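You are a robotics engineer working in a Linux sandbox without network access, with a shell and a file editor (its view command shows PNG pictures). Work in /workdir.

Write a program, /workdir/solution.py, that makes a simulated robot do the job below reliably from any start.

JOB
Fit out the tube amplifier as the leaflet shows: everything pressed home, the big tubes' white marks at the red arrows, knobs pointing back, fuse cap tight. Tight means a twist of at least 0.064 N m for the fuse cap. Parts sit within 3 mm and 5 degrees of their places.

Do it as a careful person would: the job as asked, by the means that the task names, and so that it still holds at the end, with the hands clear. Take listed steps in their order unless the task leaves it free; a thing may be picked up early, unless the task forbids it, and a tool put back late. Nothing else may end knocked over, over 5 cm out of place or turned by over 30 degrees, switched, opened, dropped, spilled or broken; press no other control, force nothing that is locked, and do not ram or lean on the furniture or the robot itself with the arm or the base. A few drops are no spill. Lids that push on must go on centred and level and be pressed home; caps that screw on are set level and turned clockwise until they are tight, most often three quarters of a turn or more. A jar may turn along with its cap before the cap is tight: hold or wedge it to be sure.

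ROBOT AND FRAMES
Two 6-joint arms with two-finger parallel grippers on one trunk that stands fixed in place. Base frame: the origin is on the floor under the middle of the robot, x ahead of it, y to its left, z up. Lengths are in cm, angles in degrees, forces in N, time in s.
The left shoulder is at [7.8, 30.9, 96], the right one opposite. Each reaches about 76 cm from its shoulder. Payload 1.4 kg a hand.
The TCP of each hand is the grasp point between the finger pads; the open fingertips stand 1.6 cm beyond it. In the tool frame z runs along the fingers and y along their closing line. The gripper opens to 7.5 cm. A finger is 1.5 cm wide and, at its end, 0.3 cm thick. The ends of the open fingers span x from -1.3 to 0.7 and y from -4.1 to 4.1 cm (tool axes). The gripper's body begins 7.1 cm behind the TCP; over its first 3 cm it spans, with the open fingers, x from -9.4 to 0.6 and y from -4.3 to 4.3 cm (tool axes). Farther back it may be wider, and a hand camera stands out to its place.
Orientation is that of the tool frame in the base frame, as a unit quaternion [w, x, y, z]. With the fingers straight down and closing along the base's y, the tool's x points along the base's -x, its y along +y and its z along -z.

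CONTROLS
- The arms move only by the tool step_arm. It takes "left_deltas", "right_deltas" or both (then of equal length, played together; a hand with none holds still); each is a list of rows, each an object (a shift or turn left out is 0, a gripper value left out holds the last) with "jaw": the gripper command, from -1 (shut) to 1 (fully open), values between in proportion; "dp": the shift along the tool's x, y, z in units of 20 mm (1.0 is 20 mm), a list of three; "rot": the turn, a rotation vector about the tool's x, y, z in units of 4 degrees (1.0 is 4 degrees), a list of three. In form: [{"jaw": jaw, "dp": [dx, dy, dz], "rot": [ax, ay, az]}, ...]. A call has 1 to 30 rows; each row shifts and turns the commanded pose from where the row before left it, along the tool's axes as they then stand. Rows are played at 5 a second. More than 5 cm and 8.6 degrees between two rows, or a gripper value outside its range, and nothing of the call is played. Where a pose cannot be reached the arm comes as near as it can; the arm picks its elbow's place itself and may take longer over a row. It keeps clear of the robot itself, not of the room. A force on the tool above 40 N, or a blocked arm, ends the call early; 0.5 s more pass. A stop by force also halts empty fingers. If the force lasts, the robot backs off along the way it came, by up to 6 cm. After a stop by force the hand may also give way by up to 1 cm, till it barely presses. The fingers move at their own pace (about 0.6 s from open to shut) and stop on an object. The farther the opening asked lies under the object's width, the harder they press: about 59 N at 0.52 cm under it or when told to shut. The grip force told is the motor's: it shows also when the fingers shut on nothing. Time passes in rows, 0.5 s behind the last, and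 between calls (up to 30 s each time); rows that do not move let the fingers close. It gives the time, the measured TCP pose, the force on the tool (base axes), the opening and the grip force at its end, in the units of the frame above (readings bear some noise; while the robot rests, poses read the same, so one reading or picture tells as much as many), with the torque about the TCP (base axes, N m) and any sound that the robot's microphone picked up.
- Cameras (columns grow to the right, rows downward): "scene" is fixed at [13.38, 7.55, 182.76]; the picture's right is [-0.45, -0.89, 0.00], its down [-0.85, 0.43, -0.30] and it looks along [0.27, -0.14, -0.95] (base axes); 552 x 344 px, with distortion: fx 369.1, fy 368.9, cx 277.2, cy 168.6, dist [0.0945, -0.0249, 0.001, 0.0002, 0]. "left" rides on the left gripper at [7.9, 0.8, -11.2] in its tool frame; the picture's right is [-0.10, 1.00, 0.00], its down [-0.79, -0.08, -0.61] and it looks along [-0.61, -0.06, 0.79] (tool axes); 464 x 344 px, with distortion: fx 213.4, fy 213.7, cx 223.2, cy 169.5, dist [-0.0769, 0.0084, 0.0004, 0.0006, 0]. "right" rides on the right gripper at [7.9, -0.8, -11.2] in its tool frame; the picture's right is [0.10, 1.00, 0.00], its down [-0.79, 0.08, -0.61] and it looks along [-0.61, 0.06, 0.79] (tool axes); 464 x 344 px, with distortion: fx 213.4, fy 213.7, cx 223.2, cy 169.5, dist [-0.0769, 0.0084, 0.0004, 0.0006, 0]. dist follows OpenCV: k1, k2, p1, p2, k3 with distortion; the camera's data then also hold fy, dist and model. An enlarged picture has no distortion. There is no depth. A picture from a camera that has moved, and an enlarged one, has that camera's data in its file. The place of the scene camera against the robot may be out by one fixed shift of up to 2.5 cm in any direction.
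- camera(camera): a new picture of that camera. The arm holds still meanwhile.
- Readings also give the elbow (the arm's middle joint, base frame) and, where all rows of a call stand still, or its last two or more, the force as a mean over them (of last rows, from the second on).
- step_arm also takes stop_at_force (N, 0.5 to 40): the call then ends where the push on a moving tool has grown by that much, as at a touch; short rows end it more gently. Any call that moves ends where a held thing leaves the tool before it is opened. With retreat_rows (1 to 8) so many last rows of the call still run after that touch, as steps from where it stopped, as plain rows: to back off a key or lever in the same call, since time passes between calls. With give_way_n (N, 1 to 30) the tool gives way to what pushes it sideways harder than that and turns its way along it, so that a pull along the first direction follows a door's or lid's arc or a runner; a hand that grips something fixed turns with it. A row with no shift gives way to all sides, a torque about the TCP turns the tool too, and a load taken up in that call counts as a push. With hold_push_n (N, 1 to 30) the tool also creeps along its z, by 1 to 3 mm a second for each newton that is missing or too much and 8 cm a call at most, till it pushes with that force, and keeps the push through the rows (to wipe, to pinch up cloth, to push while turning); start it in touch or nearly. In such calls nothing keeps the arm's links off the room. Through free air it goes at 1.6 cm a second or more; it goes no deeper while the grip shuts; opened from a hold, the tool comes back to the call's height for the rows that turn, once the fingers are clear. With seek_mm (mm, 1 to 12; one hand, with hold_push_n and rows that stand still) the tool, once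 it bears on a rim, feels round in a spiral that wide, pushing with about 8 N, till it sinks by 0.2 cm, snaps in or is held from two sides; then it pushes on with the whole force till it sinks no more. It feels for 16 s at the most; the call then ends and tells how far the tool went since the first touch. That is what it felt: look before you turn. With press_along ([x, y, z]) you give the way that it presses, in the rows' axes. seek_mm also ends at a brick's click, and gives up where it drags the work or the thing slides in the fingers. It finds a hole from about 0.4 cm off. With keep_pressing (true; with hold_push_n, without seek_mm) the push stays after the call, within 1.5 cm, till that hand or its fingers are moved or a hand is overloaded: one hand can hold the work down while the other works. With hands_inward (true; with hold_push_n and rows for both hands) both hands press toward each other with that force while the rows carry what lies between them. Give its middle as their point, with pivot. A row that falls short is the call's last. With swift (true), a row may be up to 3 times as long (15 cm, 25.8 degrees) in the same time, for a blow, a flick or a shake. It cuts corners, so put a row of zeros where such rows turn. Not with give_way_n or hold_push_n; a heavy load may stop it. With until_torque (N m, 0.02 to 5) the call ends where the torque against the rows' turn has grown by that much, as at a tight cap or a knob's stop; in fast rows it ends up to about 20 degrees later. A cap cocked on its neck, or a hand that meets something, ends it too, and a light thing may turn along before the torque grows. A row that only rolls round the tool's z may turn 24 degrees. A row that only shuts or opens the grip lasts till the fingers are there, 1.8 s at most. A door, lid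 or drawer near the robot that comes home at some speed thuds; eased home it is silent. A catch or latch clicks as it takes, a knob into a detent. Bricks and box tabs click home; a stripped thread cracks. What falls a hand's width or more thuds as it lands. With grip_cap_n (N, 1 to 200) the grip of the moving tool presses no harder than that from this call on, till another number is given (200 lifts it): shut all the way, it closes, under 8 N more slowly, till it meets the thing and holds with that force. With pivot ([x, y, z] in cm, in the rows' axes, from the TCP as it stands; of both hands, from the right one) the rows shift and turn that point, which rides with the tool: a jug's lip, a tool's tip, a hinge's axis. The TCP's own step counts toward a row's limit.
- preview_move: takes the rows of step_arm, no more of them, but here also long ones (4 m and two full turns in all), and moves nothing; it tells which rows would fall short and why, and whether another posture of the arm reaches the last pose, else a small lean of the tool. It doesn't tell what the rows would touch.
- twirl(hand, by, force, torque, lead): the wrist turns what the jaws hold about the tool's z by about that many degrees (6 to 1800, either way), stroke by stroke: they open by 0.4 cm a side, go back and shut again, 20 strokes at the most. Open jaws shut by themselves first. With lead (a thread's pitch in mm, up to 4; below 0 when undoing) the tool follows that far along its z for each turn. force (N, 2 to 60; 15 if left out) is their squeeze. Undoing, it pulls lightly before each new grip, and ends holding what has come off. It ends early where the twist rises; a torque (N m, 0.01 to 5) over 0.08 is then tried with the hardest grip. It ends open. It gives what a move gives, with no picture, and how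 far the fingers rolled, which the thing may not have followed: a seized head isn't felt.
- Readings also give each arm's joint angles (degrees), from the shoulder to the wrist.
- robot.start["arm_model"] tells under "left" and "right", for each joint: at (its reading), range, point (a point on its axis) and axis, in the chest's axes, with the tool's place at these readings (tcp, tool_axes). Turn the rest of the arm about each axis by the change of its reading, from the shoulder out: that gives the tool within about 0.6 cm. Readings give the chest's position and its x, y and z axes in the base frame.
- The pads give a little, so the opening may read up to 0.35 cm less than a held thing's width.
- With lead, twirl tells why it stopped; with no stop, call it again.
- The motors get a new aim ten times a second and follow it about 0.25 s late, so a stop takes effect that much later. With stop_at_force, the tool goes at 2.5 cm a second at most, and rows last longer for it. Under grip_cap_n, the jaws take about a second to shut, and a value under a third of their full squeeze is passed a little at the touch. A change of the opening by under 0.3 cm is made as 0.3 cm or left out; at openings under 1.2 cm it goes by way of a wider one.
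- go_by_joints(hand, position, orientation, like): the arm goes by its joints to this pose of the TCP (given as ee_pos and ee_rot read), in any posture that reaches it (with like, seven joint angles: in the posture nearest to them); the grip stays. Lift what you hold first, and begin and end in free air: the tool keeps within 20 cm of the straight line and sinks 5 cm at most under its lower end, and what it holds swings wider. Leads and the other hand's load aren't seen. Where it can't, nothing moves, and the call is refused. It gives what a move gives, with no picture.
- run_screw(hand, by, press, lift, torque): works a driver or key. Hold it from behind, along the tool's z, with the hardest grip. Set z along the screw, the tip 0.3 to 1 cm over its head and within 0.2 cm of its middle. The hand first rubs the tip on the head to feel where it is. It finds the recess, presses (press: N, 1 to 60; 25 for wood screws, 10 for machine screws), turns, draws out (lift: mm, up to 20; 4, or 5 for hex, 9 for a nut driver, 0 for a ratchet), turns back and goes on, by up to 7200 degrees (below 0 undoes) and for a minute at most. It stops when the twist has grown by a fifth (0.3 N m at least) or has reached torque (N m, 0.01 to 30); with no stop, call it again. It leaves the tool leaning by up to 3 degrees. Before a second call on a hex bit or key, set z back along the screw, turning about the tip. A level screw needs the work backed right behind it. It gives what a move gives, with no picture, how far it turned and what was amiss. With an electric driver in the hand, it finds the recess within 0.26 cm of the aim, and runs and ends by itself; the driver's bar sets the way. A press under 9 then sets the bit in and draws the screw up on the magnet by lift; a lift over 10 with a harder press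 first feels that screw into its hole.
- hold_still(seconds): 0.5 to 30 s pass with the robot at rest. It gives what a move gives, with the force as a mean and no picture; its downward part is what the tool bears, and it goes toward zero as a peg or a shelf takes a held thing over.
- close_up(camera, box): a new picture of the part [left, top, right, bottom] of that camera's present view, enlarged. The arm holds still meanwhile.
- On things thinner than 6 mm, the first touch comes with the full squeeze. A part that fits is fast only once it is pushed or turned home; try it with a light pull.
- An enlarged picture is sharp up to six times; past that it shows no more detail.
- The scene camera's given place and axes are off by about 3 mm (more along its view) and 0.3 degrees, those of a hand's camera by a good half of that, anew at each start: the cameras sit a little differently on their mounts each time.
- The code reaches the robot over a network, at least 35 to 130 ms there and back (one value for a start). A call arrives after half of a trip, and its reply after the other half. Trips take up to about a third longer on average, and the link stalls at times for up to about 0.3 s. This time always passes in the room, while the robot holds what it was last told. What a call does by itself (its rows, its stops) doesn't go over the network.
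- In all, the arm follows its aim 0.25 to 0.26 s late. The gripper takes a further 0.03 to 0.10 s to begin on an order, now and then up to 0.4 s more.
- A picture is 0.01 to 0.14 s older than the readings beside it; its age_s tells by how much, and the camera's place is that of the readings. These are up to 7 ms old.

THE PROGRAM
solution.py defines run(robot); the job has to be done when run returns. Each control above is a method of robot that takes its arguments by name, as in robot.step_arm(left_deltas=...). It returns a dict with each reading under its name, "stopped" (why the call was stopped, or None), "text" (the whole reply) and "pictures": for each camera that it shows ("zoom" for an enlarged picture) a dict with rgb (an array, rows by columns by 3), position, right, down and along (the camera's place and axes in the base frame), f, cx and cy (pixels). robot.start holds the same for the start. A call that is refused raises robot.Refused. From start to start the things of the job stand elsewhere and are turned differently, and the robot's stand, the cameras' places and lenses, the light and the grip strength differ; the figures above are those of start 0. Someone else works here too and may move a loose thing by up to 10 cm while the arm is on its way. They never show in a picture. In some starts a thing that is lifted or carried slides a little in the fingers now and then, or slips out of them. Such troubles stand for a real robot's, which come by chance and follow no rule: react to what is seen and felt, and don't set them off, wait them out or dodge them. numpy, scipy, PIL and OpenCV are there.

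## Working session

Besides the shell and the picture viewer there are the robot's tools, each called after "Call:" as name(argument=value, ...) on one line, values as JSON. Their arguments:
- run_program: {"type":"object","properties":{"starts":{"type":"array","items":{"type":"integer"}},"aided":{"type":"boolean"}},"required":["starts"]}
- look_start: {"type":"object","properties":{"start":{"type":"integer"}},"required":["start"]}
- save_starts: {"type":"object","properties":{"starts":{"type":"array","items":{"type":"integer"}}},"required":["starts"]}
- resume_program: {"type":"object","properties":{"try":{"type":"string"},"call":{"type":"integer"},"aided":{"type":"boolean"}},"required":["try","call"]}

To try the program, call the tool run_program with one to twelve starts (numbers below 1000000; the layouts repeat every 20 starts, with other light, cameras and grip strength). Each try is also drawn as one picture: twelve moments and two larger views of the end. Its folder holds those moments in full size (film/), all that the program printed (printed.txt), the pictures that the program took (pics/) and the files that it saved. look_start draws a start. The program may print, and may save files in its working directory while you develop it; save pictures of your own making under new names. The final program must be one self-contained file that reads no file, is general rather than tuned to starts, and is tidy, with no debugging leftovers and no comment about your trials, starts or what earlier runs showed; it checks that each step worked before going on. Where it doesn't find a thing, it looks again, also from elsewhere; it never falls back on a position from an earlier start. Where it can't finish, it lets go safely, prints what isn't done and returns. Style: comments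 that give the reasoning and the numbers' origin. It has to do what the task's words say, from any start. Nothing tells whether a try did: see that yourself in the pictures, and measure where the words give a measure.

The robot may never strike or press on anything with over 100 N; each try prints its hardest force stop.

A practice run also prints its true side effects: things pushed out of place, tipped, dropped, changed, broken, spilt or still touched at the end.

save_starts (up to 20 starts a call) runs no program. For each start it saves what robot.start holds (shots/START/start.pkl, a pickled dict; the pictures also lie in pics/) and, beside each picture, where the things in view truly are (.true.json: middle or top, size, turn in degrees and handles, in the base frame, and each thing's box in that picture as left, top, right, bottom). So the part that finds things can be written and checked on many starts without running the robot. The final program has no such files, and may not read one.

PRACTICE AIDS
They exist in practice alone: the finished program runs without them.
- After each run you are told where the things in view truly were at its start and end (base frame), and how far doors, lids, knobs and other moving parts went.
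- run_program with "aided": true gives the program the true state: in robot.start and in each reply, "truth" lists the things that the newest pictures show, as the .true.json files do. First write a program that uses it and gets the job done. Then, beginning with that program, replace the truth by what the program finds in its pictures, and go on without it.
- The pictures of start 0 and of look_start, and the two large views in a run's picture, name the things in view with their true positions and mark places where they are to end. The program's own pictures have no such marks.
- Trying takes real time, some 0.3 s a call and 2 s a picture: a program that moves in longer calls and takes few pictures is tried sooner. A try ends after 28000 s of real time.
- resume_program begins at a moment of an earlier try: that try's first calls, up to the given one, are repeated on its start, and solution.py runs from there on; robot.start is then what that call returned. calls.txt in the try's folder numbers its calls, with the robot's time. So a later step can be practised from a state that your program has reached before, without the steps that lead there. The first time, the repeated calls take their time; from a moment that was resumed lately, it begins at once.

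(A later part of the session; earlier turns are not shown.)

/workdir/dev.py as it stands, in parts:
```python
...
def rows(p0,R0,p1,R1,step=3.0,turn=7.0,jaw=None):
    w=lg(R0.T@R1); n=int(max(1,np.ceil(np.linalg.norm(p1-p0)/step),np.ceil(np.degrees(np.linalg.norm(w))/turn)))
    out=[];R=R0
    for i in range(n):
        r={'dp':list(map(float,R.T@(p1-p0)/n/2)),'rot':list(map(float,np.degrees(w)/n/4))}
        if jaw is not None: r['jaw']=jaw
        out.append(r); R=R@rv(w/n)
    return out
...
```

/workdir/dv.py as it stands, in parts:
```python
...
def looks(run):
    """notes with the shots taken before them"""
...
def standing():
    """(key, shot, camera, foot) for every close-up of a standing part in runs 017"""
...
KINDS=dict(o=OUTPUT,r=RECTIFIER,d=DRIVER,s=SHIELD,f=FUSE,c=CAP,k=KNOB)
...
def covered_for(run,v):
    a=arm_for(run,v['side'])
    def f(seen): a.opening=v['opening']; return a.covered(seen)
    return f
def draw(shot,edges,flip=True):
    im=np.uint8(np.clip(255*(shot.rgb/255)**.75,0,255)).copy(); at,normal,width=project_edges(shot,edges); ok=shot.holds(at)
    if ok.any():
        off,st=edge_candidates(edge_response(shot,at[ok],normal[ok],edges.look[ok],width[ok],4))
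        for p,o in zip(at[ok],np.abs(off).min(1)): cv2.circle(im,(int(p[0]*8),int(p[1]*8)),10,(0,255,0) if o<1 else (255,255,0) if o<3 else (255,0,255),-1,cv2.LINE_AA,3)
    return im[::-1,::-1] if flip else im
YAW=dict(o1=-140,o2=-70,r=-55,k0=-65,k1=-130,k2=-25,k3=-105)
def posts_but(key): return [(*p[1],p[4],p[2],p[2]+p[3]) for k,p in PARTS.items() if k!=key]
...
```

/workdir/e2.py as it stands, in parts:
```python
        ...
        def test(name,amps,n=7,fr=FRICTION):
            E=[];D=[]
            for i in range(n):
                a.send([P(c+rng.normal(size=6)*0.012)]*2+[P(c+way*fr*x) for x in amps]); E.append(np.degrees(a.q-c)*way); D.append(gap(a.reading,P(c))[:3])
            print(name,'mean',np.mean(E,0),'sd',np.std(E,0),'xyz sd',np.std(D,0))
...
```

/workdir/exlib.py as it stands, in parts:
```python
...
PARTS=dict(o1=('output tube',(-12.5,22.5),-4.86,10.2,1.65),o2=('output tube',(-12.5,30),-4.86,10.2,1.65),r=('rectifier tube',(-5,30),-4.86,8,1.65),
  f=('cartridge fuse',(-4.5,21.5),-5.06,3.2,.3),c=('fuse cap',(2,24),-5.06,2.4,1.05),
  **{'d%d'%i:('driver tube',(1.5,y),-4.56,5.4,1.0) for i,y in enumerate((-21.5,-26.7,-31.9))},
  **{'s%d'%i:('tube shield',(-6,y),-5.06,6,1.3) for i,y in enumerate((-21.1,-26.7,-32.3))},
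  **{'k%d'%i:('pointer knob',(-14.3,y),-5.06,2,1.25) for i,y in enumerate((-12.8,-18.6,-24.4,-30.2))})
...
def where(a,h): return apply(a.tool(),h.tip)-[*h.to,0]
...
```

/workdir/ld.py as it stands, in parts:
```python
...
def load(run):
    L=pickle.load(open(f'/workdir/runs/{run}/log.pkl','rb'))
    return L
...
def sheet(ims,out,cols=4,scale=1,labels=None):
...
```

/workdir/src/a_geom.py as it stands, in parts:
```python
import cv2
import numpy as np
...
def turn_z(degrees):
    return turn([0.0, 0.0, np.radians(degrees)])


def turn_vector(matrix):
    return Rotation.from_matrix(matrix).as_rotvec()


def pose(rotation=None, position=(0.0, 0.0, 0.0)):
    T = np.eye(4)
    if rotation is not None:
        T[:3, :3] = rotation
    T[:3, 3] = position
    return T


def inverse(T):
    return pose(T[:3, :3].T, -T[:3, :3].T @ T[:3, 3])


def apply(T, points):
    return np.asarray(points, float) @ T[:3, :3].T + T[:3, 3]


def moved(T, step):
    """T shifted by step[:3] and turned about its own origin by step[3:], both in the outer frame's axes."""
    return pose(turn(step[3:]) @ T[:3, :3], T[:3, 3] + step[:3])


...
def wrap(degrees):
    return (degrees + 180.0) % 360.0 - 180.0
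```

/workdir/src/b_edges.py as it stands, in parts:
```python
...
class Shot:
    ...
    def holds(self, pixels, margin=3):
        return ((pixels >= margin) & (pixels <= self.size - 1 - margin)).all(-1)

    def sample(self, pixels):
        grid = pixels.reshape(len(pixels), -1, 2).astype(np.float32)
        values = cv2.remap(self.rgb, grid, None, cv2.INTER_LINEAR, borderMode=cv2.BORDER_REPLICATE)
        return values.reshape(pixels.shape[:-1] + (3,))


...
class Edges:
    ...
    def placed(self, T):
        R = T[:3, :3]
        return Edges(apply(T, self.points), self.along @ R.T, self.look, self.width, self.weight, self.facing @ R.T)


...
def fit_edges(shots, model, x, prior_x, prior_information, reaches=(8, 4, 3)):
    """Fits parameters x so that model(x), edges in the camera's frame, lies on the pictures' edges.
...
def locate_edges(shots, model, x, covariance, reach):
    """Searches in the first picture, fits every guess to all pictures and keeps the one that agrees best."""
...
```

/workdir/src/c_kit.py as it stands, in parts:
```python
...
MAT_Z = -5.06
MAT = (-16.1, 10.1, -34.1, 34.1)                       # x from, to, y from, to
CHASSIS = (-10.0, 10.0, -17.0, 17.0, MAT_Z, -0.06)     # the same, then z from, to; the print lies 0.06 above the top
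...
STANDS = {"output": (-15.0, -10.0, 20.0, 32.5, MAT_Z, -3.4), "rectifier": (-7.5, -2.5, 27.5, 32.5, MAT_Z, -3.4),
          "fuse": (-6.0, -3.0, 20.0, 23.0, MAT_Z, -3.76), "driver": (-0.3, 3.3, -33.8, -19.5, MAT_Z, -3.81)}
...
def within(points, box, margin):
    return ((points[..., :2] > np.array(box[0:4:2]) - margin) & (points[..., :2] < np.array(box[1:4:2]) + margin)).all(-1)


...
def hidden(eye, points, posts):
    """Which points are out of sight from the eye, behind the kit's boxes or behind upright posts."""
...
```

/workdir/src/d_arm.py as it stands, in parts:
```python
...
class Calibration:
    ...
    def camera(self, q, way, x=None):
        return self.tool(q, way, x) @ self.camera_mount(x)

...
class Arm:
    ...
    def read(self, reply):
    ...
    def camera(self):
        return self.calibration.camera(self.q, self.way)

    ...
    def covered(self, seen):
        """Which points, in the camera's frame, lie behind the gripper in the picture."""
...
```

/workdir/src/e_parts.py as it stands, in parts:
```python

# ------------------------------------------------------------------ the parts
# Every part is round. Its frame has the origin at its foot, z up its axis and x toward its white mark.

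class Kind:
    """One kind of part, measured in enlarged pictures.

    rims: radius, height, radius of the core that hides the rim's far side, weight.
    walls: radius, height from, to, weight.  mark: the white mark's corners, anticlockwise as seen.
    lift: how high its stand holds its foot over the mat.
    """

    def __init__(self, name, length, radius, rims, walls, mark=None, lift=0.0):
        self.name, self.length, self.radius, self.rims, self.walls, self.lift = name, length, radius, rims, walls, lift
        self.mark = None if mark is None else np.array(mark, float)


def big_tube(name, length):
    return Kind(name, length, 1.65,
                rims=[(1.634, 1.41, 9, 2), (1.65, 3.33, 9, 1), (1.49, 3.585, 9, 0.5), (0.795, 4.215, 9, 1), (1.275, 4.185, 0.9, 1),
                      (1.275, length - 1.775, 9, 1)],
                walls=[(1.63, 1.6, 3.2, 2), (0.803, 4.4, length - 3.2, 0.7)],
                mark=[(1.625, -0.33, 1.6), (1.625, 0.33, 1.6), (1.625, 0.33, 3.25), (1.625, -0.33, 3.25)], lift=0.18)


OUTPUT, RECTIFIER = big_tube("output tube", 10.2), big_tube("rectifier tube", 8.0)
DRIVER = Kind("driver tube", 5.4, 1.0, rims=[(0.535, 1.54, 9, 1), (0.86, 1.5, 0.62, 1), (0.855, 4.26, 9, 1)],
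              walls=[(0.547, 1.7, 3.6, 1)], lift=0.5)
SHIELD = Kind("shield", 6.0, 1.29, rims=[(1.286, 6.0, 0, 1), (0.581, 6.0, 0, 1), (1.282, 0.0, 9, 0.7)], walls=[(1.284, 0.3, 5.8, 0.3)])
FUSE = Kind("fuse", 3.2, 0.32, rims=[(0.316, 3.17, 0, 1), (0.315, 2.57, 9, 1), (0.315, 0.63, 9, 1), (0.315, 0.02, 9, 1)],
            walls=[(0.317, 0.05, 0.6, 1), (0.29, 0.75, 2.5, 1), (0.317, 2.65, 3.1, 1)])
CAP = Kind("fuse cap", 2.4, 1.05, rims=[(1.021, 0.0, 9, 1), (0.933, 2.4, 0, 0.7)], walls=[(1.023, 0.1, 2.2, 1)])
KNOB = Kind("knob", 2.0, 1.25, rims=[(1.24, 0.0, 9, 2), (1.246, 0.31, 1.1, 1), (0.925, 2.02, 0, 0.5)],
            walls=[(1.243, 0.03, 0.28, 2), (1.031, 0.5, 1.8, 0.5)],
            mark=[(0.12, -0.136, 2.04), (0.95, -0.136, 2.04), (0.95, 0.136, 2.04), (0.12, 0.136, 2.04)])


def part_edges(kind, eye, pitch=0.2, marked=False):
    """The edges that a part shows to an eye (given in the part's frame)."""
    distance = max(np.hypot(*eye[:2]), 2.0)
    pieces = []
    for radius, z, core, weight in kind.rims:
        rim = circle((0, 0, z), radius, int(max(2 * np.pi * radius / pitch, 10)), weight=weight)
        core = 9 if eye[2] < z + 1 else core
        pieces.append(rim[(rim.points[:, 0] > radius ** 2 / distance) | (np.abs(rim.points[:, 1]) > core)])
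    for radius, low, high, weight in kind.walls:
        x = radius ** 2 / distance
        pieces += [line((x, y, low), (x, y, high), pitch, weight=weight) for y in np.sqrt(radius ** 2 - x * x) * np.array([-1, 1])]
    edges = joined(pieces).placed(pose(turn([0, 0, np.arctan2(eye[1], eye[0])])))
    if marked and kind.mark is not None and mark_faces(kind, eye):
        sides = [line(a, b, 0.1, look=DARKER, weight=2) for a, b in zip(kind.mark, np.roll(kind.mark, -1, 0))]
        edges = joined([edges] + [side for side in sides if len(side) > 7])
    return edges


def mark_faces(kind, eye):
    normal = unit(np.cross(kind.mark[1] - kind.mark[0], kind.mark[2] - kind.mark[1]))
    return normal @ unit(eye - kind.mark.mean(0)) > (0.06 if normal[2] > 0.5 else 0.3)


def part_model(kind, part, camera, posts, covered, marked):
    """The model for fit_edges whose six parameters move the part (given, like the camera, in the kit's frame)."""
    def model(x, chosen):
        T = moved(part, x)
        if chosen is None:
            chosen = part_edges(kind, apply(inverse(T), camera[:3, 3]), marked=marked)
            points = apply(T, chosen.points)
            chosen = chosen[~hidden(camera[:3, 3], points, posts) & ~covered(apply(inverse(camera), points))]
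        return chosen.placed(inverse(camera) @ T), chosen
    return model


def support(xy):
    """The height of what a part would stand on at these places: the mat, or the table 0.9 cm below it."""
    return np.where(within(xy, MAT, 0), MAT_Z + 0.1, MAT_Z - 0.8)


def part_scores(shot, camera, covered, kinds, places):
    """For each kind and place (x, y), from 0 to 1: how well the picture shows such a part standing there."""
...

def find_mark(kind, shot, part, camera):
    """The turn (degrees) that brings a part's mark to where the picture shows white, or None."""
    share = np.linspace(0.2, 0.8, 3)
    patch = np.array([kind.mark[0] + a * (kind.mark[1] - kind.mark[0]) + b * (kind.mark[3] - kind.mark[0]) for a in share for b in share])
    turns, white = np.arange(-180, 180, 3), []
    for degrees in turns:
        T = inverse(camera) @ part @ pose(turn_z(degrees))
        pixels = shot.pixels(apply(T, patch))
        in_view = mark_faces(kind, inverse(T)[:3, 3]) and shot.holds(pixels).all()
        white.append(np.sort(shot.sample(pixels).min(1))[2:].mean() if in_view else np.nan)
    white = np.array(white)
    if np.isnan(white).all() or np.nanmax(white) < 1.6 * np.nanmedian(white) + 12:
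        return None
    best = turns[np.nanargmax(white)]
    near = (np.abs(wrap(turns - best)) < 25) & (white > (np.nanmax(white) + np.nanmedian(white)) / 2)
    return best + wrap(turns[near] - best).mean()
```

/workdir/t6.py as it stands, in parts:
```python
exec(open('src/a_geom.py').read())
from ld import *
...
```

View /workdir/v/a.png

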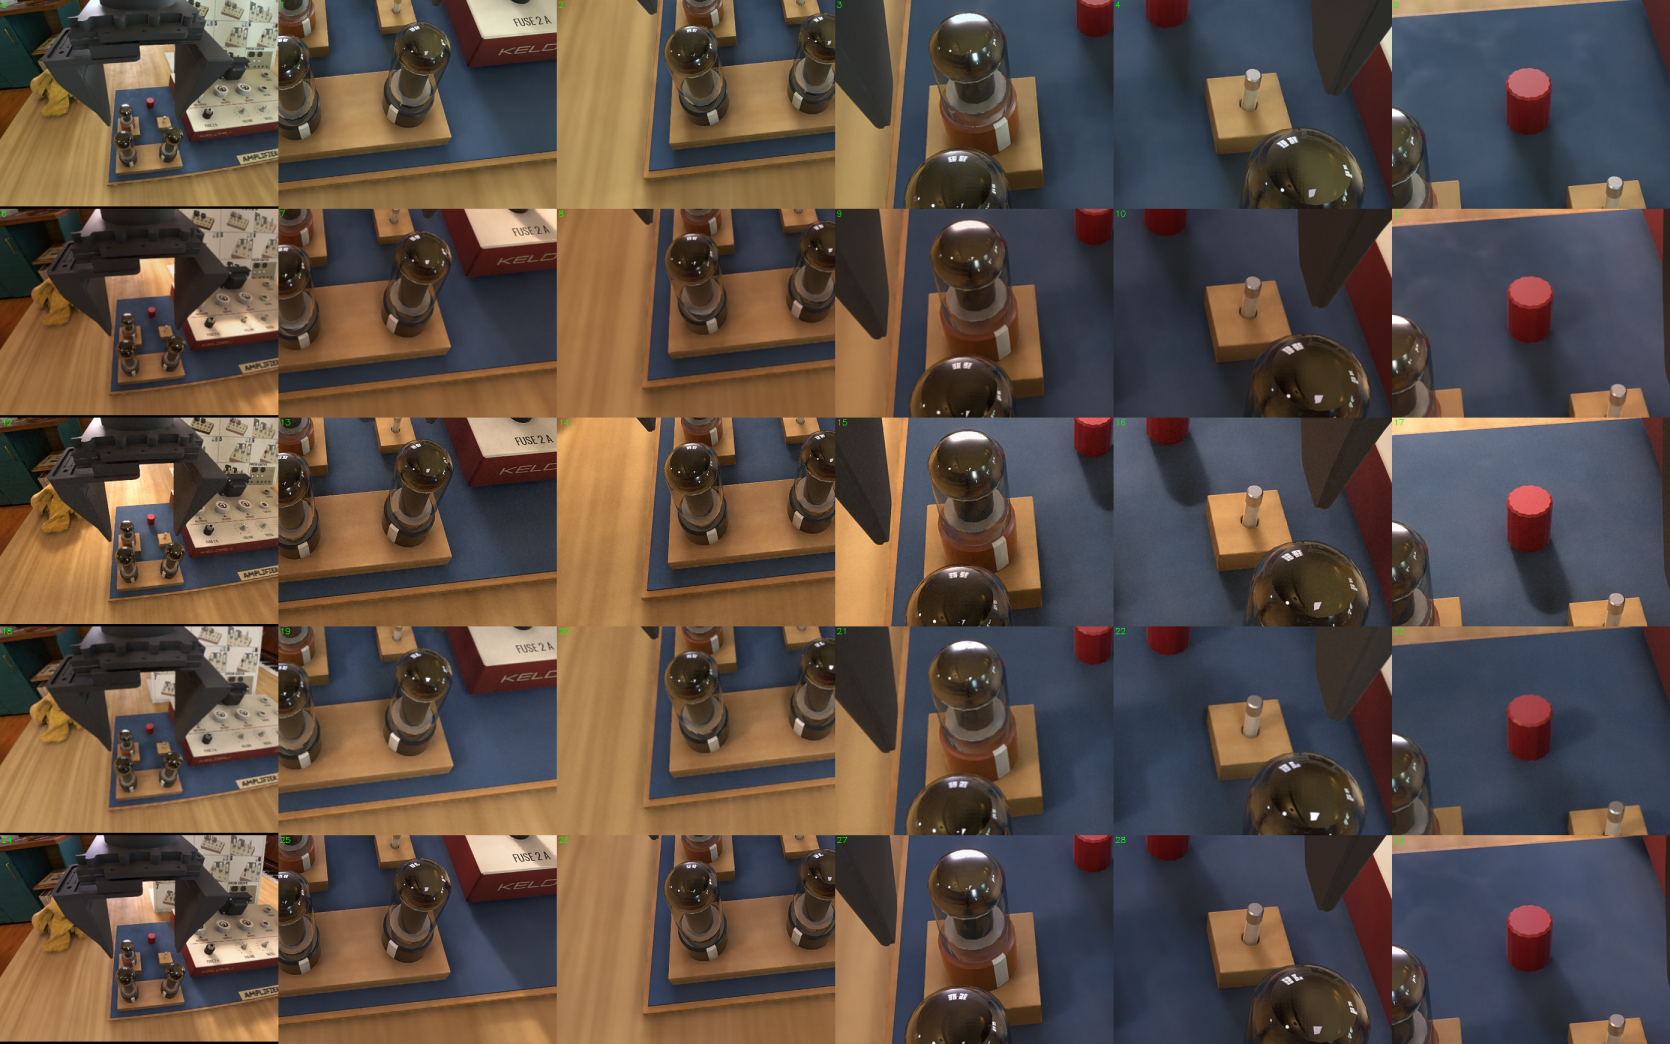

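```bash
cd /workdir && python3 - <<'E'
s=open('src/e_parts.py').read()
head,rest=s.split('def part_edges',1)
head='''

# ------------------------------------------------------------------ the parts
# Every part is round. Its frame has the origin at its foot, z up its axis and x toward its white mark.

@dataclass(eq=False)
class Kind:
    """One kind of part. Shapes and colours were measured in enlarged pictures, the fits by touch."""
    name: str
    length: float
    radius: float
    rims: list              # radius, height, radius of the core that hides the rim's far side, weight
    walls: list             # radius, height from, to, weight
    probe: tuple            # radius and height of a ring of plain colour
    tint: tuple             # that colour over the mat's, as red/green, blue/green and green
    stand: str = None       # which stand has holes for it
    lift: float = 0.0       # how high that stand holds its foot
    mark: np.ndarray = None     # the white mark's corners, anticlockwise as seen


def big_tube(name, length, tint, stand):
    return Kind(name, length, 1.65,
                rims=[(1.634, 1.41, 9, 2), (1.65, 3.33, 9, 1), (1.49, 3.585, 9, 0.5), (0.795, 4.215, 9, 1),
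                      (1.275, 4.185, 0.9, 1), (1.275, length - 1.775, 9, 1)],
                walls=[(1.63, 1.6, 3.2, 2), (0.803, 4.4, length - 3.2, 0.7)], probe=(1.64, 2.3), tint=tint, stand=stand, lift=0.18,
                mark=np.array([(1.625, -0.33, 1.6), (1.625, 0.33, 1.6), (1.625, 0.33, 3.25), (1.625, -0.33, 3.25)]))


OUTPUT = big_tube("output tube", 10.2, (1.53, 0.54, 0.66), "output")
RECTIFIER = big_tube("rectifier tube", 8.0, (2.02, 0.39, 0.7), "rectifier")
DRIVER = Kind("driver tube", 5.4, 1.0, rims=[(0.535, 1.54, 9, 1), (0.86, 1.5, 0.62, 1), (0.855, 4.26, 9, 1)],
              walls=[(0.547, 1.7, 3.6, 1)], probe=(0.55, 2.2), tint=(1.35, 0.74, 0.6), stand="driver", lift=0.5)
SHIELD = Kind("shield", 6.0, 1.29, rims=[(1.286, 6.0, 0, 1), (0.581, 6.0, 0, 1), (1.282, 0.0, 9, 0.7)],
              walls=[(1.284, 0.3, 5.8, 0.3)], probe=(0.93, 6.0), tint=(1.35, 0.67, 2.07))
FUSE = Kind("fuse", 3.2, 0.32, rims=[(0.316, 3.17, 0, 1), (0.315, 2.57, 9, 1), (0.315, 0.63, 9, 1), (0.315, 0.02, 9, 1)],
            walls=[(0.317, 0.05, 0.6, 1), (0.29, 0.75, 2.5, 1), (0.317, 2.65, 3.1, 1)], probe=(0.3, 2.9), tint=(1.46, 0.59, 1.33),
            stand="fuse")
CAP = Kind("fuse cap", 2.4, 1.05, rims=[(1.021, 0.0, 9, 1), (0.933, 2.4, 0, 0.7)], walls=[(1.023, 0.1, 2.2, 1)],
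           probe=(1.02, 1.2), tint=(4.1, 0.88, 0.28))
KNOB = Kind("knob", 2.0, 1.25, rims=[(1.24, 0.0, 9, 2), (1.246, 0.31, 1.1, 1), (0.925, 2.02, 0, 0.5)],
            walls=[(1.243, 0.03, 0.28, 2), (1.031, 0.5, 1.8, 0.5)], probe=(1.03, 1.1), tint=(1.2, 0.84, 0.41),
            mark=np.array([(0.12, -0.136, 2.04), (0.95, -0.136, 2.04), (0.95, 0.136, 2.04), (0.12, 0.136, 2.04)]))


class View:
    """What the camera can see from one place: its pose in the kit's frame, and what stands in its way."""

    def __init__(self, camera, posts, covered=None):
        self.camera, self.posts, self.covered = camera, posts, covered
        self.eye, self.inward = camera[:3, 3], inverse(camera)

    def sees(self, points):
        seen = apply(self.inward, points)
        clear = (seen[:, 2] > 3) & ~hidden(self.eye, points, self.posts)
        return clear if self.covered is None else clear & ~self.covered(seen)

    def colours(self, shot, points):
        """The colours at these points; NaN where one isn't in sight."""
        pixels = shot.pixels(apply(self.inward, points))
        return np.where((self.sees(points) & shot.holds(pixels))[:, None], shot.sample(pixels), np.nan)


'''
rest='def part_edges'+rest
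a=rest.index('def part_model'); b=rest.index('def support')
rest=rest[:a]+'''def part_model(kind, part, view, marked=False):
    """The model for fit_edges whose six parameters move the part (given in the kit's frame)."""
    def model(x, chosen):
        T = moved(part, x)
        if chosen is None:
            chosen = part_edges(kind, apply(inverse(T), view.eye), marked=marked)
            chosen = chosen[view.sees(apply(T, chosen.points))]
        return chosen.placed(view.inward @ T), chosen
    return model


def in_sight(kind, part, view):
    """The share of a part's edges that nothing hides."""
    edges = part_edges(kind, apply(inverse(part), view.eye), 0.5)
    return np.average(view.sees(apply(part, edges.points)), weights=edges.weight)


'''+rest[b:]
a=rest.index('def find_mark')
rest=rest[:a]+'''def mat_colour(shot, view):
    """The mat's colour in this light, which serves as the white balance."""
    grid = np.stack(np.meshgrid(np.arange(MAT[0] + 0.6, MAT[1]), np.arange(MAT[2] + 0.6, MAT[3]), [MAT_Z]), -1).reshape(-1, 3)
    colours = view.colours(shot, grid[~within(grid, CHASSIS, 1)])
    return np.nanmedian(colours, 0) + 4 if np.isfinite(colours).any() else np.array([58.0, 64.0, 76.0])


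def off_colour(kind, part, shot, view, mat):
    """How far a part's colour is from its kind's, in units of what light and shade do to it."""
    angle = np.arctan2(*(view.eye - part[:3, 3])[1::-1]) + np.radians(np.linspace(-65, 65, 14))
    ring = np.stack([kind.probe[0] * np.cos(angle), kind.probe[0] * np.sin(angle), kind.probe[1] + 0 * angle], 1)
    colours = view.colours(shot, part[:3, 3] + ring)
    if np.isfinite(colours[:, 0]).sum() < 5:
        return 2.0
    red, green, blue = (np.nanmedian(colours, 0) + 4) / mat
    return np.linalg.norm(np.log(np.array([red / green, blue / green, green]) / kind.tint) / [0.13, 0.15, 0.4])


def candidates(shot, view, kinds):
    """(score, kind, pose) wherever the picture may show one of these kinds standing beside the chassis."""
    xs, ys = np.arange(MAT[0] - 10, MAT[1] + 5, 0.2), np.arange(MAT[2] - 10, MAT[3] + 10, 0.2)
    places = np.stack(np.meshgrid(xs, ys, indexing="ij"), -1)
    seen = apply(view.inward, np.dstack([places, np.full(places.shape[:2], MAT_Z + 2)]))
    near = shot.holds(shot.pixels(seen), -10) & (seen[..., 2] > 6) & (seen[..., 2] < 42) & ~within(places, CHASSIS, 0.8)
    if not near.any():
        return []
    found = []
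    for kind, scores in zip(kinds, part_scores(shot, view.camera, view.covered, kinds, places[near])):
        grid = np.zeros(near.shape, np.float32)
        grid[near] = scores
        peaks = (grid > 0.42) & (grid == cv2.dilate(grid, np.ones((9, 9))))
        found += [(score, kind, pose(None, (*xy, support(xy) + kind.lift))) for score, xy in zip(grid[peaks], places[peaks])]
    return found


def find_mark(kind, part, shot, view):
    """The turn (degrees) that brings a part's mark to where the picture shows a white bar on dark, or None."""
    a, b, _, d = kind.mark
    along, across = sorted([b - a, d - a], key=np.linalg.norm, reverse=True)
    bar = kind.mark.mean(0) + np.outer(np.linspace(-0.3, 0.3, 5), along)
    if kind is KNOB:
        flanks = [bar + side * across for side in (-1.1, 1.1)]
    else:
        flanks = [bar @ turn_z(side) for side in (-21, 21)]
    patch = np.vstack([bar - 0.2 * across, bar + 0.2 * across, *flanks])
    turns = np.arange(-180, 180, 2)
    poses = [part @ pose(turn_z(degrees)) for degrees in turns]
    white = view.colours(shot, np.vstack([apply(T, patch) for T in poses])).min(1).reshape(len(turns), 4, -1) + 10
    white[[not mark_faces(kind, apply(inverse(T), view.eye)) for T in poses]] = np.nan
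    contrast = np.nan_to_num(np.log(white[:, :2].min(1) / white[:, 2:].max(1)))
    contrast = np.sort(contrast, 1)[:, 1:].mean(1)
    best = turns[contrast.argmax()]
    if contrast.max() < 0.35:
        return None
    near = (np.abs(wrap(turns - best)) < 20) & (contrast > contrast.max() / 2)
    return best + wrap(turns[near] - best).mean()
'''
open('src/e_parts.py','w').write(head+rest)
s=open('src/a_geom.py').read()
open('src/a_geom.py','w').write(s.replace('import cv2','from dataclasses import dataclass\n\nimport cv2',1))
E
cat > t21.py <<'E'
exec(open('dv.py').read())
S=standing()
cov=np.diag(np.r_[.25,.25,.15,np.radians([.5,.5,4])]**2); rng=np.random.default_rng(0); R={}; ims=[]
for d in S:
    k=d['key']; kind=KINDS[k[0]]; view=View(d['cam'],posts_but(k),covered_for('017_start%d'%d['st'],d['v']))
    if kind.mark is None: continue
    T=pose(None,d['foot']+np.r_[rng.normal(0,.15,2),0.1])
    fit=locate_edges([d['shot']],part_model(kind,T,view),np.zeros(6),cov,40); T=moved(T,fit.x); e=e0=np.nan
    m=find_mark(kind,T,d['shot'],view); want=YAW[k]+90+(0 if k[0]=='k' else 180); rel=wrap(np.degrees(np.arctan2(*(view.eye-d['foot'])[1::-1]))-want)
    if m is not None:
        T=T@pose(turn_z(m)); e0=wrap(np.degrees(turn_vector(T[:3,:3])[2])-want)
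        fit=fit_edges([d['shot']],part_model(kind,T,view,True),np.zeros(6),np.zeros(6),np.linalg.inv(cov),(6,3)); T=moved(T,fit.x); e=wrap(np.degrees(np.arctan2(T[1,0],T[0,0]))-want)
    R.setdefault(k[0],[]).append([*(T[:3,3]-d['foot']),fit.share,fit.hits,e0,e])
    if not abs(e)<2.5: print(k,d['st'],d['tag'],'rel %.0f'%rel,'e0 %.1f e %.1f'%(e0,e),'sight %.2f share %.2f'%(in_sight(kind,T,view),fit.share)); ims.append(draw(d['shot'],part_model(kind,T,view,True)(np.zeros(6),None)[0]))
for k,r in R.items():
    r=np.array(r); print(k,'med',np.nanmedian(r,0),'sd',np.nanstd(r,0),'nomark',np.isnan(r[:,-1]).sum(),len(r))
sheet(ims[:20],'v/a.png',5,.7)
E
python3 t21.py
```

```text
o1 2 view rel 64 e0 nan e nan sight 1.00 share 0.87
o1 2 view rel 124 e0 nan e nan sight 0.97 share 0.91
o2 2 view rel 60 e0 nan e nan sight 0.44 share 0.84
o1 2 view rel -37 e0 nan e nan sight 0.46 share 0.96
o2 2 view rel -105 e0 nan e nan sight 1.00 share 0.88
r 2 view rel -86 e0 nan e nan sight 1.00 share 0.87
o1 2 near rel 77 e0 nan e nan sight 1.00 share 0.90
r 2 near rel -97 e0 nan e nan sight 1.00 share 0.85
k0 2 view rel -113 e0 nan e nan sight 0.44 share 1.00
k1 2 near rel -106 e0 -4.0 e -4.4 sight 1.00 share 0.80
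o1 3 view rel 74 e0 nan e nan sight 1.00 share 0.96
r 3 view rel -28 e0 nan e nan sight 0.76 share 0.90
o1 3 view rel 124 e0 nan e nan sight 0.97 share 0.92
o2 3 view rel 60 e0 nan e nan sight 0.45 share 0.88
o1 3 view rel -37 e0 nan e nan sight 0.43 share 0.96
o2 3 view rel -105 e0 nan e nan sight 1.00 share 0.87
r 3 view rel -86 e0 nan e nan sight 1.00 share 0.79
o1 3 near rel 74 e0 nan e nan sight 1.00 share 0.87
r 3 near rel -97 e0 nan e nan sight 1.00 share 0.82
k0 3 view rel -113 e0 nan e nan sight 0.55 share 0.99
o1 4 view rel 63 e0 nan e nan sight 1.00 share 0.94
r 4 view rel -28 e0 nan e nan sight 0.73 share 0.91
o1 4 view rel 125 e0 nan e nan sight 0.97 share 0.93
o2 4 view rel 60 e0 nan e nan sight 0.45 share 0.89
o1 4 view rel -37 e0 nan e nan sight 0.32 share 0.90
o2 4 view rel -105 e0 nan e nan sight 1.00 share 0.91
r 4 view rel -86 e0 nan e nan sight 1.00 share 0.83
o1 4 near rel 76 e0 nan e nan sight 1.00 share 0.91
r 4 near rel -98 e0 nan e nan sight 1.00 share 0.83
k0 4 view rel -113 e0 nan e nan sight 0.45 share 0.97
o1 7 view rel 60 e0 nan e nan sight 1.00 share 0.89
r 7 view rel -27 e0 nan e nan sight 0.73 share 0.88
o1 7 view rel 124 e0 nan e nan sight 0.97 share 0.89
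o2 7 view rel 60 e0 nan e nan sight 0.44 share 0.83
o1 7 view rel -37 e0 nan e nan sight 0.39 share 0.96
o2 7 view rel -105 e0 nan e nan sight 1.00 share 0.87
r 7 view rel -86 e0 nan e nan sight 1.00 share 0.82
o1 7 near rel 75 e0 nan e nan sight 1.00 share 0.95
r 7 near rel -98 e0 nan e nan sight 1.00 share 0.88
k0 7 view rel -113 e0 nan e nan sight 0.47 share 1.00
k1 7 near rel -107 e0 -3.0 e -4.8 sight 1.00 share 0.78
o1 8 view rel 58 e0 nan e nan sight 1.00 share 0.93
o1 8 view rel 123 e0 nan e nan sight 0.97 share 0.94
o2 8 view rel 59 e0 nan e nan sight 0.44 share 0.89
o1 8 view rel -37 e0 nan e nan sight 0.33 share 0.93
o2 8 view rel -105 e0 nan e nan sight 1.00 share 0.87
r 8 view rel -87 e0 nan e nan sight 1.00 share 0.88
o1 8 near rel 75 e0 nan e nan sight 1.00 share 0.89
r 8 near rel -99 e0 nan e nan sight 1.00 share 0.90
k0 8 view rel -113 e0 nan e nan sight 0.45 share 1.00
o med [  0.01   0.01   0.05   0.89 155.     0.     0.1 ] sd [ 0.03  0.03  0.07  0.03 42.23  0.44  0.15] nomark 30 45
r med [ -0.01   0.03   0.08   0.9  132.     1.     0.22] sd [ 0.05  0.03  0.08  0.04 16.5   1.78  0.19] nomark 13 25
k med [-0.    0.02  0.12  0.89 83.   -0.   -0.08] sd [ 0.02  0.03  0.05  0.05 12.58  1.12  0.78] nomark 5 85
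```

```bash
cd /workdir && cat > t28.py <<'E'
exec(open('dv.py').read())
import time
cov=np.diag(np.r_[.15,.15,.1,np.radians([.7,.7,4])]**2); rows=[]
for st in map(int,sys.argv[1:]):
  run='017_start%d'%st
  for vi,v in enumerate([v for v in looks(run) if v['tag']=='view']):
    t=time.time(); view=View(v['camera'],[],covered_for(run,v)); mat=mat_colour(v['shots'][0],view); n=0
    for sh in [v['shots'][1]]+v['tiles']:
        for sc,kind,T in candidates(sh,view,list(KINDS.values())):
            oc=off_colour(kind,T,sh,view,mat); k=[a for a in KINDS if KINDS[a] is kind][0]; n+=1
            P=dict(PARTS); 
            if st==7 and vi>=6: P['k3']=('',(-11.5,-29))
            d,key=min((np.hypot(T[0,3]-p[1][0],T[1,3]-p[1][1]),key) for key,p in P.items()); true=key[0]==k and d<.5
            if oc>5 and not true: continue
            f=fit_edges([sh],part_model(kind,T,view),np.zeros(6),np.zeros(6),np.linalg.inv(cov),(5,3))
            rows.append((st,vi,k,true,key if d<2 else '',T[0,3],T[1,3],sc,oc,f.share,f.hits,in_sight(kind,T,view),bool(kind.stand and within(T[:2,3],STANDS[kind.stand],-.5))))
    print(st,vi,n,round(time.time()-t,1),end=' | ')
pickle.dump(rows,open('/tmp/rows%s.pkl'%sys.argv[1],'wb'))
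E
export OMP_NUM_THREADS=1 OPENBLAS_NUM_THREADS=1; python3 t28.py 2 3 4 & python3 t28.py 7 8; wait
python3 - <<'E'
import pickle,numpy as np
np.set_printoptions(linewidth=200,suppress=True,precision=2)
R=pickle.load(open('/tmp/rows2.pkl','rb'))+pickle.load(open('/tmp/rows7.pkl','rb')); print()
for k in 'ordsfck':
    T=np.array([r[7:12] for r in R if r[2]==k and r[3]]); print(k,'true',len(T),'p5',np.percentile(T,5,0),'med',np.median(T,0),'p95',np.percentile(T,95,0))
    m=lambda r:r[7]+r[9]-.08*r[8]
    best={}
    for r in R:
        if r[2]==k and r[3]: best[r[0],r[1],r[4]]=max(best.get((r[0],r[1],r[4]),0),m(r))
    print('   merit true',len(best),np.percentile(list(best.values()),[0,10,25,50,100]))
    for r in sorted([r for r in R if r[2]==k and not r[3]],key=lambda r:-m(r))[:4]: print('   false %.2f'%m(r),r[0],r[1],r[4],np.array(r[5:],float))
E
```

```text
7 0 204 7.0 | 7 1 195 6.2 | 7 2 164 5.5 | 7 3 178 6.2 | 7 4 191 6.1 | 7 5 136 5.5 | 7 6 137 4.9 | 7 7 155 6.0 | 8 0 254 6.4 | 8 1 188 5.8 | 8 2 169 5.2 | 8 3 195 6.0 | 8 4 170 5.8 | 8 5 140 5.5 | 8 6 115 4.7 | 8 7 147 5.7 | 2 0 219 6.8 | 2 1 208 6.2 | 2 2 180 5.5 | 2 3 192 6.1 | 2 4 186 6.0 | 2 5 146 5.5 | 2 6 133 4.8 | 2 7 143 6.0 | 3 0 238 5.9 | 3 1 201 6.0 | 3 2 170 5.6 | 3 3 184 6.0 | 3 4 180 5.8 | 3 5 135 5.4 | 3 6 135 4.9 | 3 7 156 5.9 | 4 0 239 5.9 | 4 1 196 5.5 | 4 2 179 5.0 | 4 3 178 5.4 | 4 4 168 5.6 | 4 5 126 5.2 | 4 6 125 4.8 | 4 7 143 6.0 | 
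o true 80 p5 [ 0.53  0.16  0.72 76.95  0.62] med [  0.79   0.59   0.84 138.     1.  ] p95 [  0.91   1.89   0.91 153.     1.  ]
   merit true 40 [1.06 1.23 1.47 1.64 1.79]
   false 1.46 8 0 r [ -5.1   29.9    0.79   2.26   0.85 140.     0.99   0.  ]
   false 1.44 8 0 r [ -5.1   29.9    0.78   2.4    0.86 138.     0.99   0.  ]
   false 1.42 2 0 r [ -5.1   29.9    0.78   2.79   0.86 107.     0.82   0.  ]
   false 1.41 3 0 r [ -5.1   29.9    0.78   2.68   0.85 138.     1.     0.  ]
r true 38 p5 [ 0.49  0.27  0.71 51.85  0.75] med [  0.74   0.54   0.86 114.5    1.  ] p95 [  0.83   1.08   0.91 130.     1.  ]
   merit true 20 [1.33 1.39 1.47 1.52 1.69]
   false 1.54 8 0 o1 [-12.5   22.5    0.85   2.79   0.91 128.     1.     0.  ]
   false 1.50 2 3 o2 [-12.5   30.1    0.87   2.72   0.84 120.     1.     0.  ]
   false 1.50 2 1 o1 [-12.5   22.5    0.86   2.57   0.84 119.     1.     0.  ]
   false 1.49 7 0 o1 [-12.5   22.5    0.84   2.76   0.87 122.     1.     0.  ]
d true 90 p5 [ 0.55  0.41  0.64 27.45  0.73] med [ 0.71  0.89  0.83 47.    1.  ] p95 [ 0.83  1.5   0.93 55.    1.  ]
   merit true 60 [1.13 1.31 1.41 1.51 1.77]
   false 1.28 3 5 d2 [  0.9  -31.9    0.54   0.63   0.79  30.     1.     1.  ]
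   false 1.28 2 1 r [-3.3  30.3   0.59  0.8   0.75 45.    1.    0.  ]
   false 1.27 4 2  [12.7   6.3   0.43  2.    1.    3.    0.    0.  ]
   false 1.23 4 5 d1 [  0.9  -26.7    0.49   0.9    0.81  22.     1.     1.  ]
s true 106 p5 [ 0.57  0.19  0.78 72.25  0.6 ] med [  0.84   0.78   0.92 113.5    1.  ] p95 [  0.9    1.41   0.98 127.     1.  ]
   merit true 55 [1.27 1.58 1.64 1.71 1.88]
   false 1.08 3 3 o1 [-12.7   23.9    0.5    0.95   0.65  51.     0.52   0.  ]
   false 1.05 2 0 o2 [-10.9   30.9    0.51   2.5    0.74  80.     0.82   0.  ]
   false 1.05 4 2 o1 [-12.5   24.1    0.61   2.82   0.66  71.     0.72   0.  ]
   false 1.04 8 2 r [-4.5  30.7   0.51  1.67  0.67 59.    0.68  0.  ]
f true 36 p5 [ 0.45  0.18  0.7  23.    0.71] med [ 0.53  0.37  0.85 29.    0.71] p95 [ 0.68  1.63  0.94 32.    0.71]
   merit true 20 [1.11 1.15 1.33 1.39 1.57]
   false 1.41 2 4  [-8.7  19.5   0.57  2.    1.    3.    0.09  0.  ]
   false 1.35 8 7 d2 [  2.5  -31.5    0.48   0.78   0.93  26.     0.56   0.  ]
   false 1.34 3 0 d0 [  1.9  -23.3    0.61   1.2    0.82  28.     0.65   0.  ]
   false 1.34 7 4  [-2.3  19.7   0.5   2.    1.    4.    0.21  0.  ]
c true 50 p5 [ 0.54  0.3   0.82 23.35  0.68] med [ 1.    0.83  0.93 53.5   1.  ] p95 [ 1.    1.72  1.   63.55  1.  ]
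   merit true 24 [0.85 1.38 1.75 1.85 1.96]
   false 1.47 3 4 f [-3.5  20.1   0.75  2.    0.88  7.    0.06  0.  ]
   false 1.43 8 4 f [-3.3  19.9   0.73  2.    0.86  6.    0.06  0.  ]
   false 1.40 8 2 r [-4.1  30.5   0.56  2.    1.    1.    0.54  0.  ]
   false 1.37 4 4 f [-3.3  19.9   0.73  2.    0.8   4.    0.03  0.  ]
k true 146 p5 [ 0.53  0.25  0.68 26.25  0.67] med [ 0.86  0.79  0.8  61.    1.  ] p95 [ 0.93  1.55  0.9  71.    1.  ]
   merit true 80 [1.16 1.39 1.57 1.63 1.77]
   false 1.77 7 7  [-14.3  -30.3    0.98   0.93   0.87  69.     1.     0.  ]
   false 1.76 7 7  [-14.3  -30.3    0.97   1.09   0.88  71.     1.     0.  ]
   false 1.58 7 6  [-14.3  -30.1    0.92   1.18   0.76  59.     1.     0.  ]
   false 1.58 7 6  [-14.3  -30.1    0.9    1.17   0.77  58.     1.     0.  ]
```

```bash
cd /workdir && wc -l src/*.py
python3 - <<'E'
import pickle,numpy as np
np.set_printoptions(linewidth=200,suppress=True,precision=2)
R=pickle.load(open('/tmp/rows2.pkl','rb'))+pickle.load(open('/tmp/rows7.pkl','rb'))
for k in 'dfck':
    m=lambda r:r[7]+r[9]-.08*r[8]
    F=[r for r in R if r[2]==k and not r[3] and r[11]>.55 and r[10]>=18 and not r[4] and not (r[0]==7 and k=='k' and r[6]<-29)]
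    for r in sorted(F,key=lambda r:-m(r))[:4]: print(k,'false %.2f'%m(r),r[0],r[1],r[4],np.array(r[5:],float))
E
```

```text
   56 src/a_geom.py
  222 src/b_edges.py
  137 src/c_kit.py
  328 src/d_arm.py
  188 src/e_parts.py
   77 src/f_plan.py
 1008 total
d false 1.18 2 4  [  4.1  -27.1    0.53   0.64   0.7   42.     1.     0.  ]
d false 1.17 8 2  [-4.3  32.1   0.56  0.52  0.65 37.    0.92  0.  ]
d false 1.15 7 7  [  2.9  -25.1    0.5    0.6    0.71  36.     1.     0.  ]
d false 1.14 4 0  [-9.9  32.5   0.54  0.22  0.62 37.    1.    0.  ]
f false 1.30 8 2  [-2.5  32.1   0.48  0.62  0.87 27.    0.65  0.  ]
f false 1.29 7 2  [-2.3  36.3   0.68  1.1   0.7  35.    1.    0.  ]
f false 1.27 2 2  [-2.5  32.1   0.53  0.91  0.81 26.    0.65  0.  ]
f false 1.26 2 6  [  2.3  -34.3    0.51   1.32   0.86  24.     0.62   0.  ]
c false 1.23 4 2  [-2.7  34.1   0.73  2.    0.66 29.    0.63  0.  ]
c false 1.22 8 2  [-2.7  34.1   0.76  2.    0.62 29.    0.63  0.  ]
c false 1.17 7 2  [-2.7  34.1   0.69  2.    0.63 29.    0.63  0.  ]
c false 1.16 8 0  [-1.7  31.7   0.61  2.    0.7  31.    0.63  0.  ]
k false 1.36 2 6  [  6.1  -37.7    0.76   3.4    0.88  42.     1.     0.  ]
k false 1.30 7 5  [  6.5  -26.5    0.76   2.73   0.76  53.     1.     0.  ]
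k false 1.30 3 5  [  6.5  -26.5    0.75   2.97   0.79  55.     1.     0.  ]
k false 1.28 4 2  [-2.7  33.7   0.74  1.18  0.64 32.    0.56  0.  ]
```

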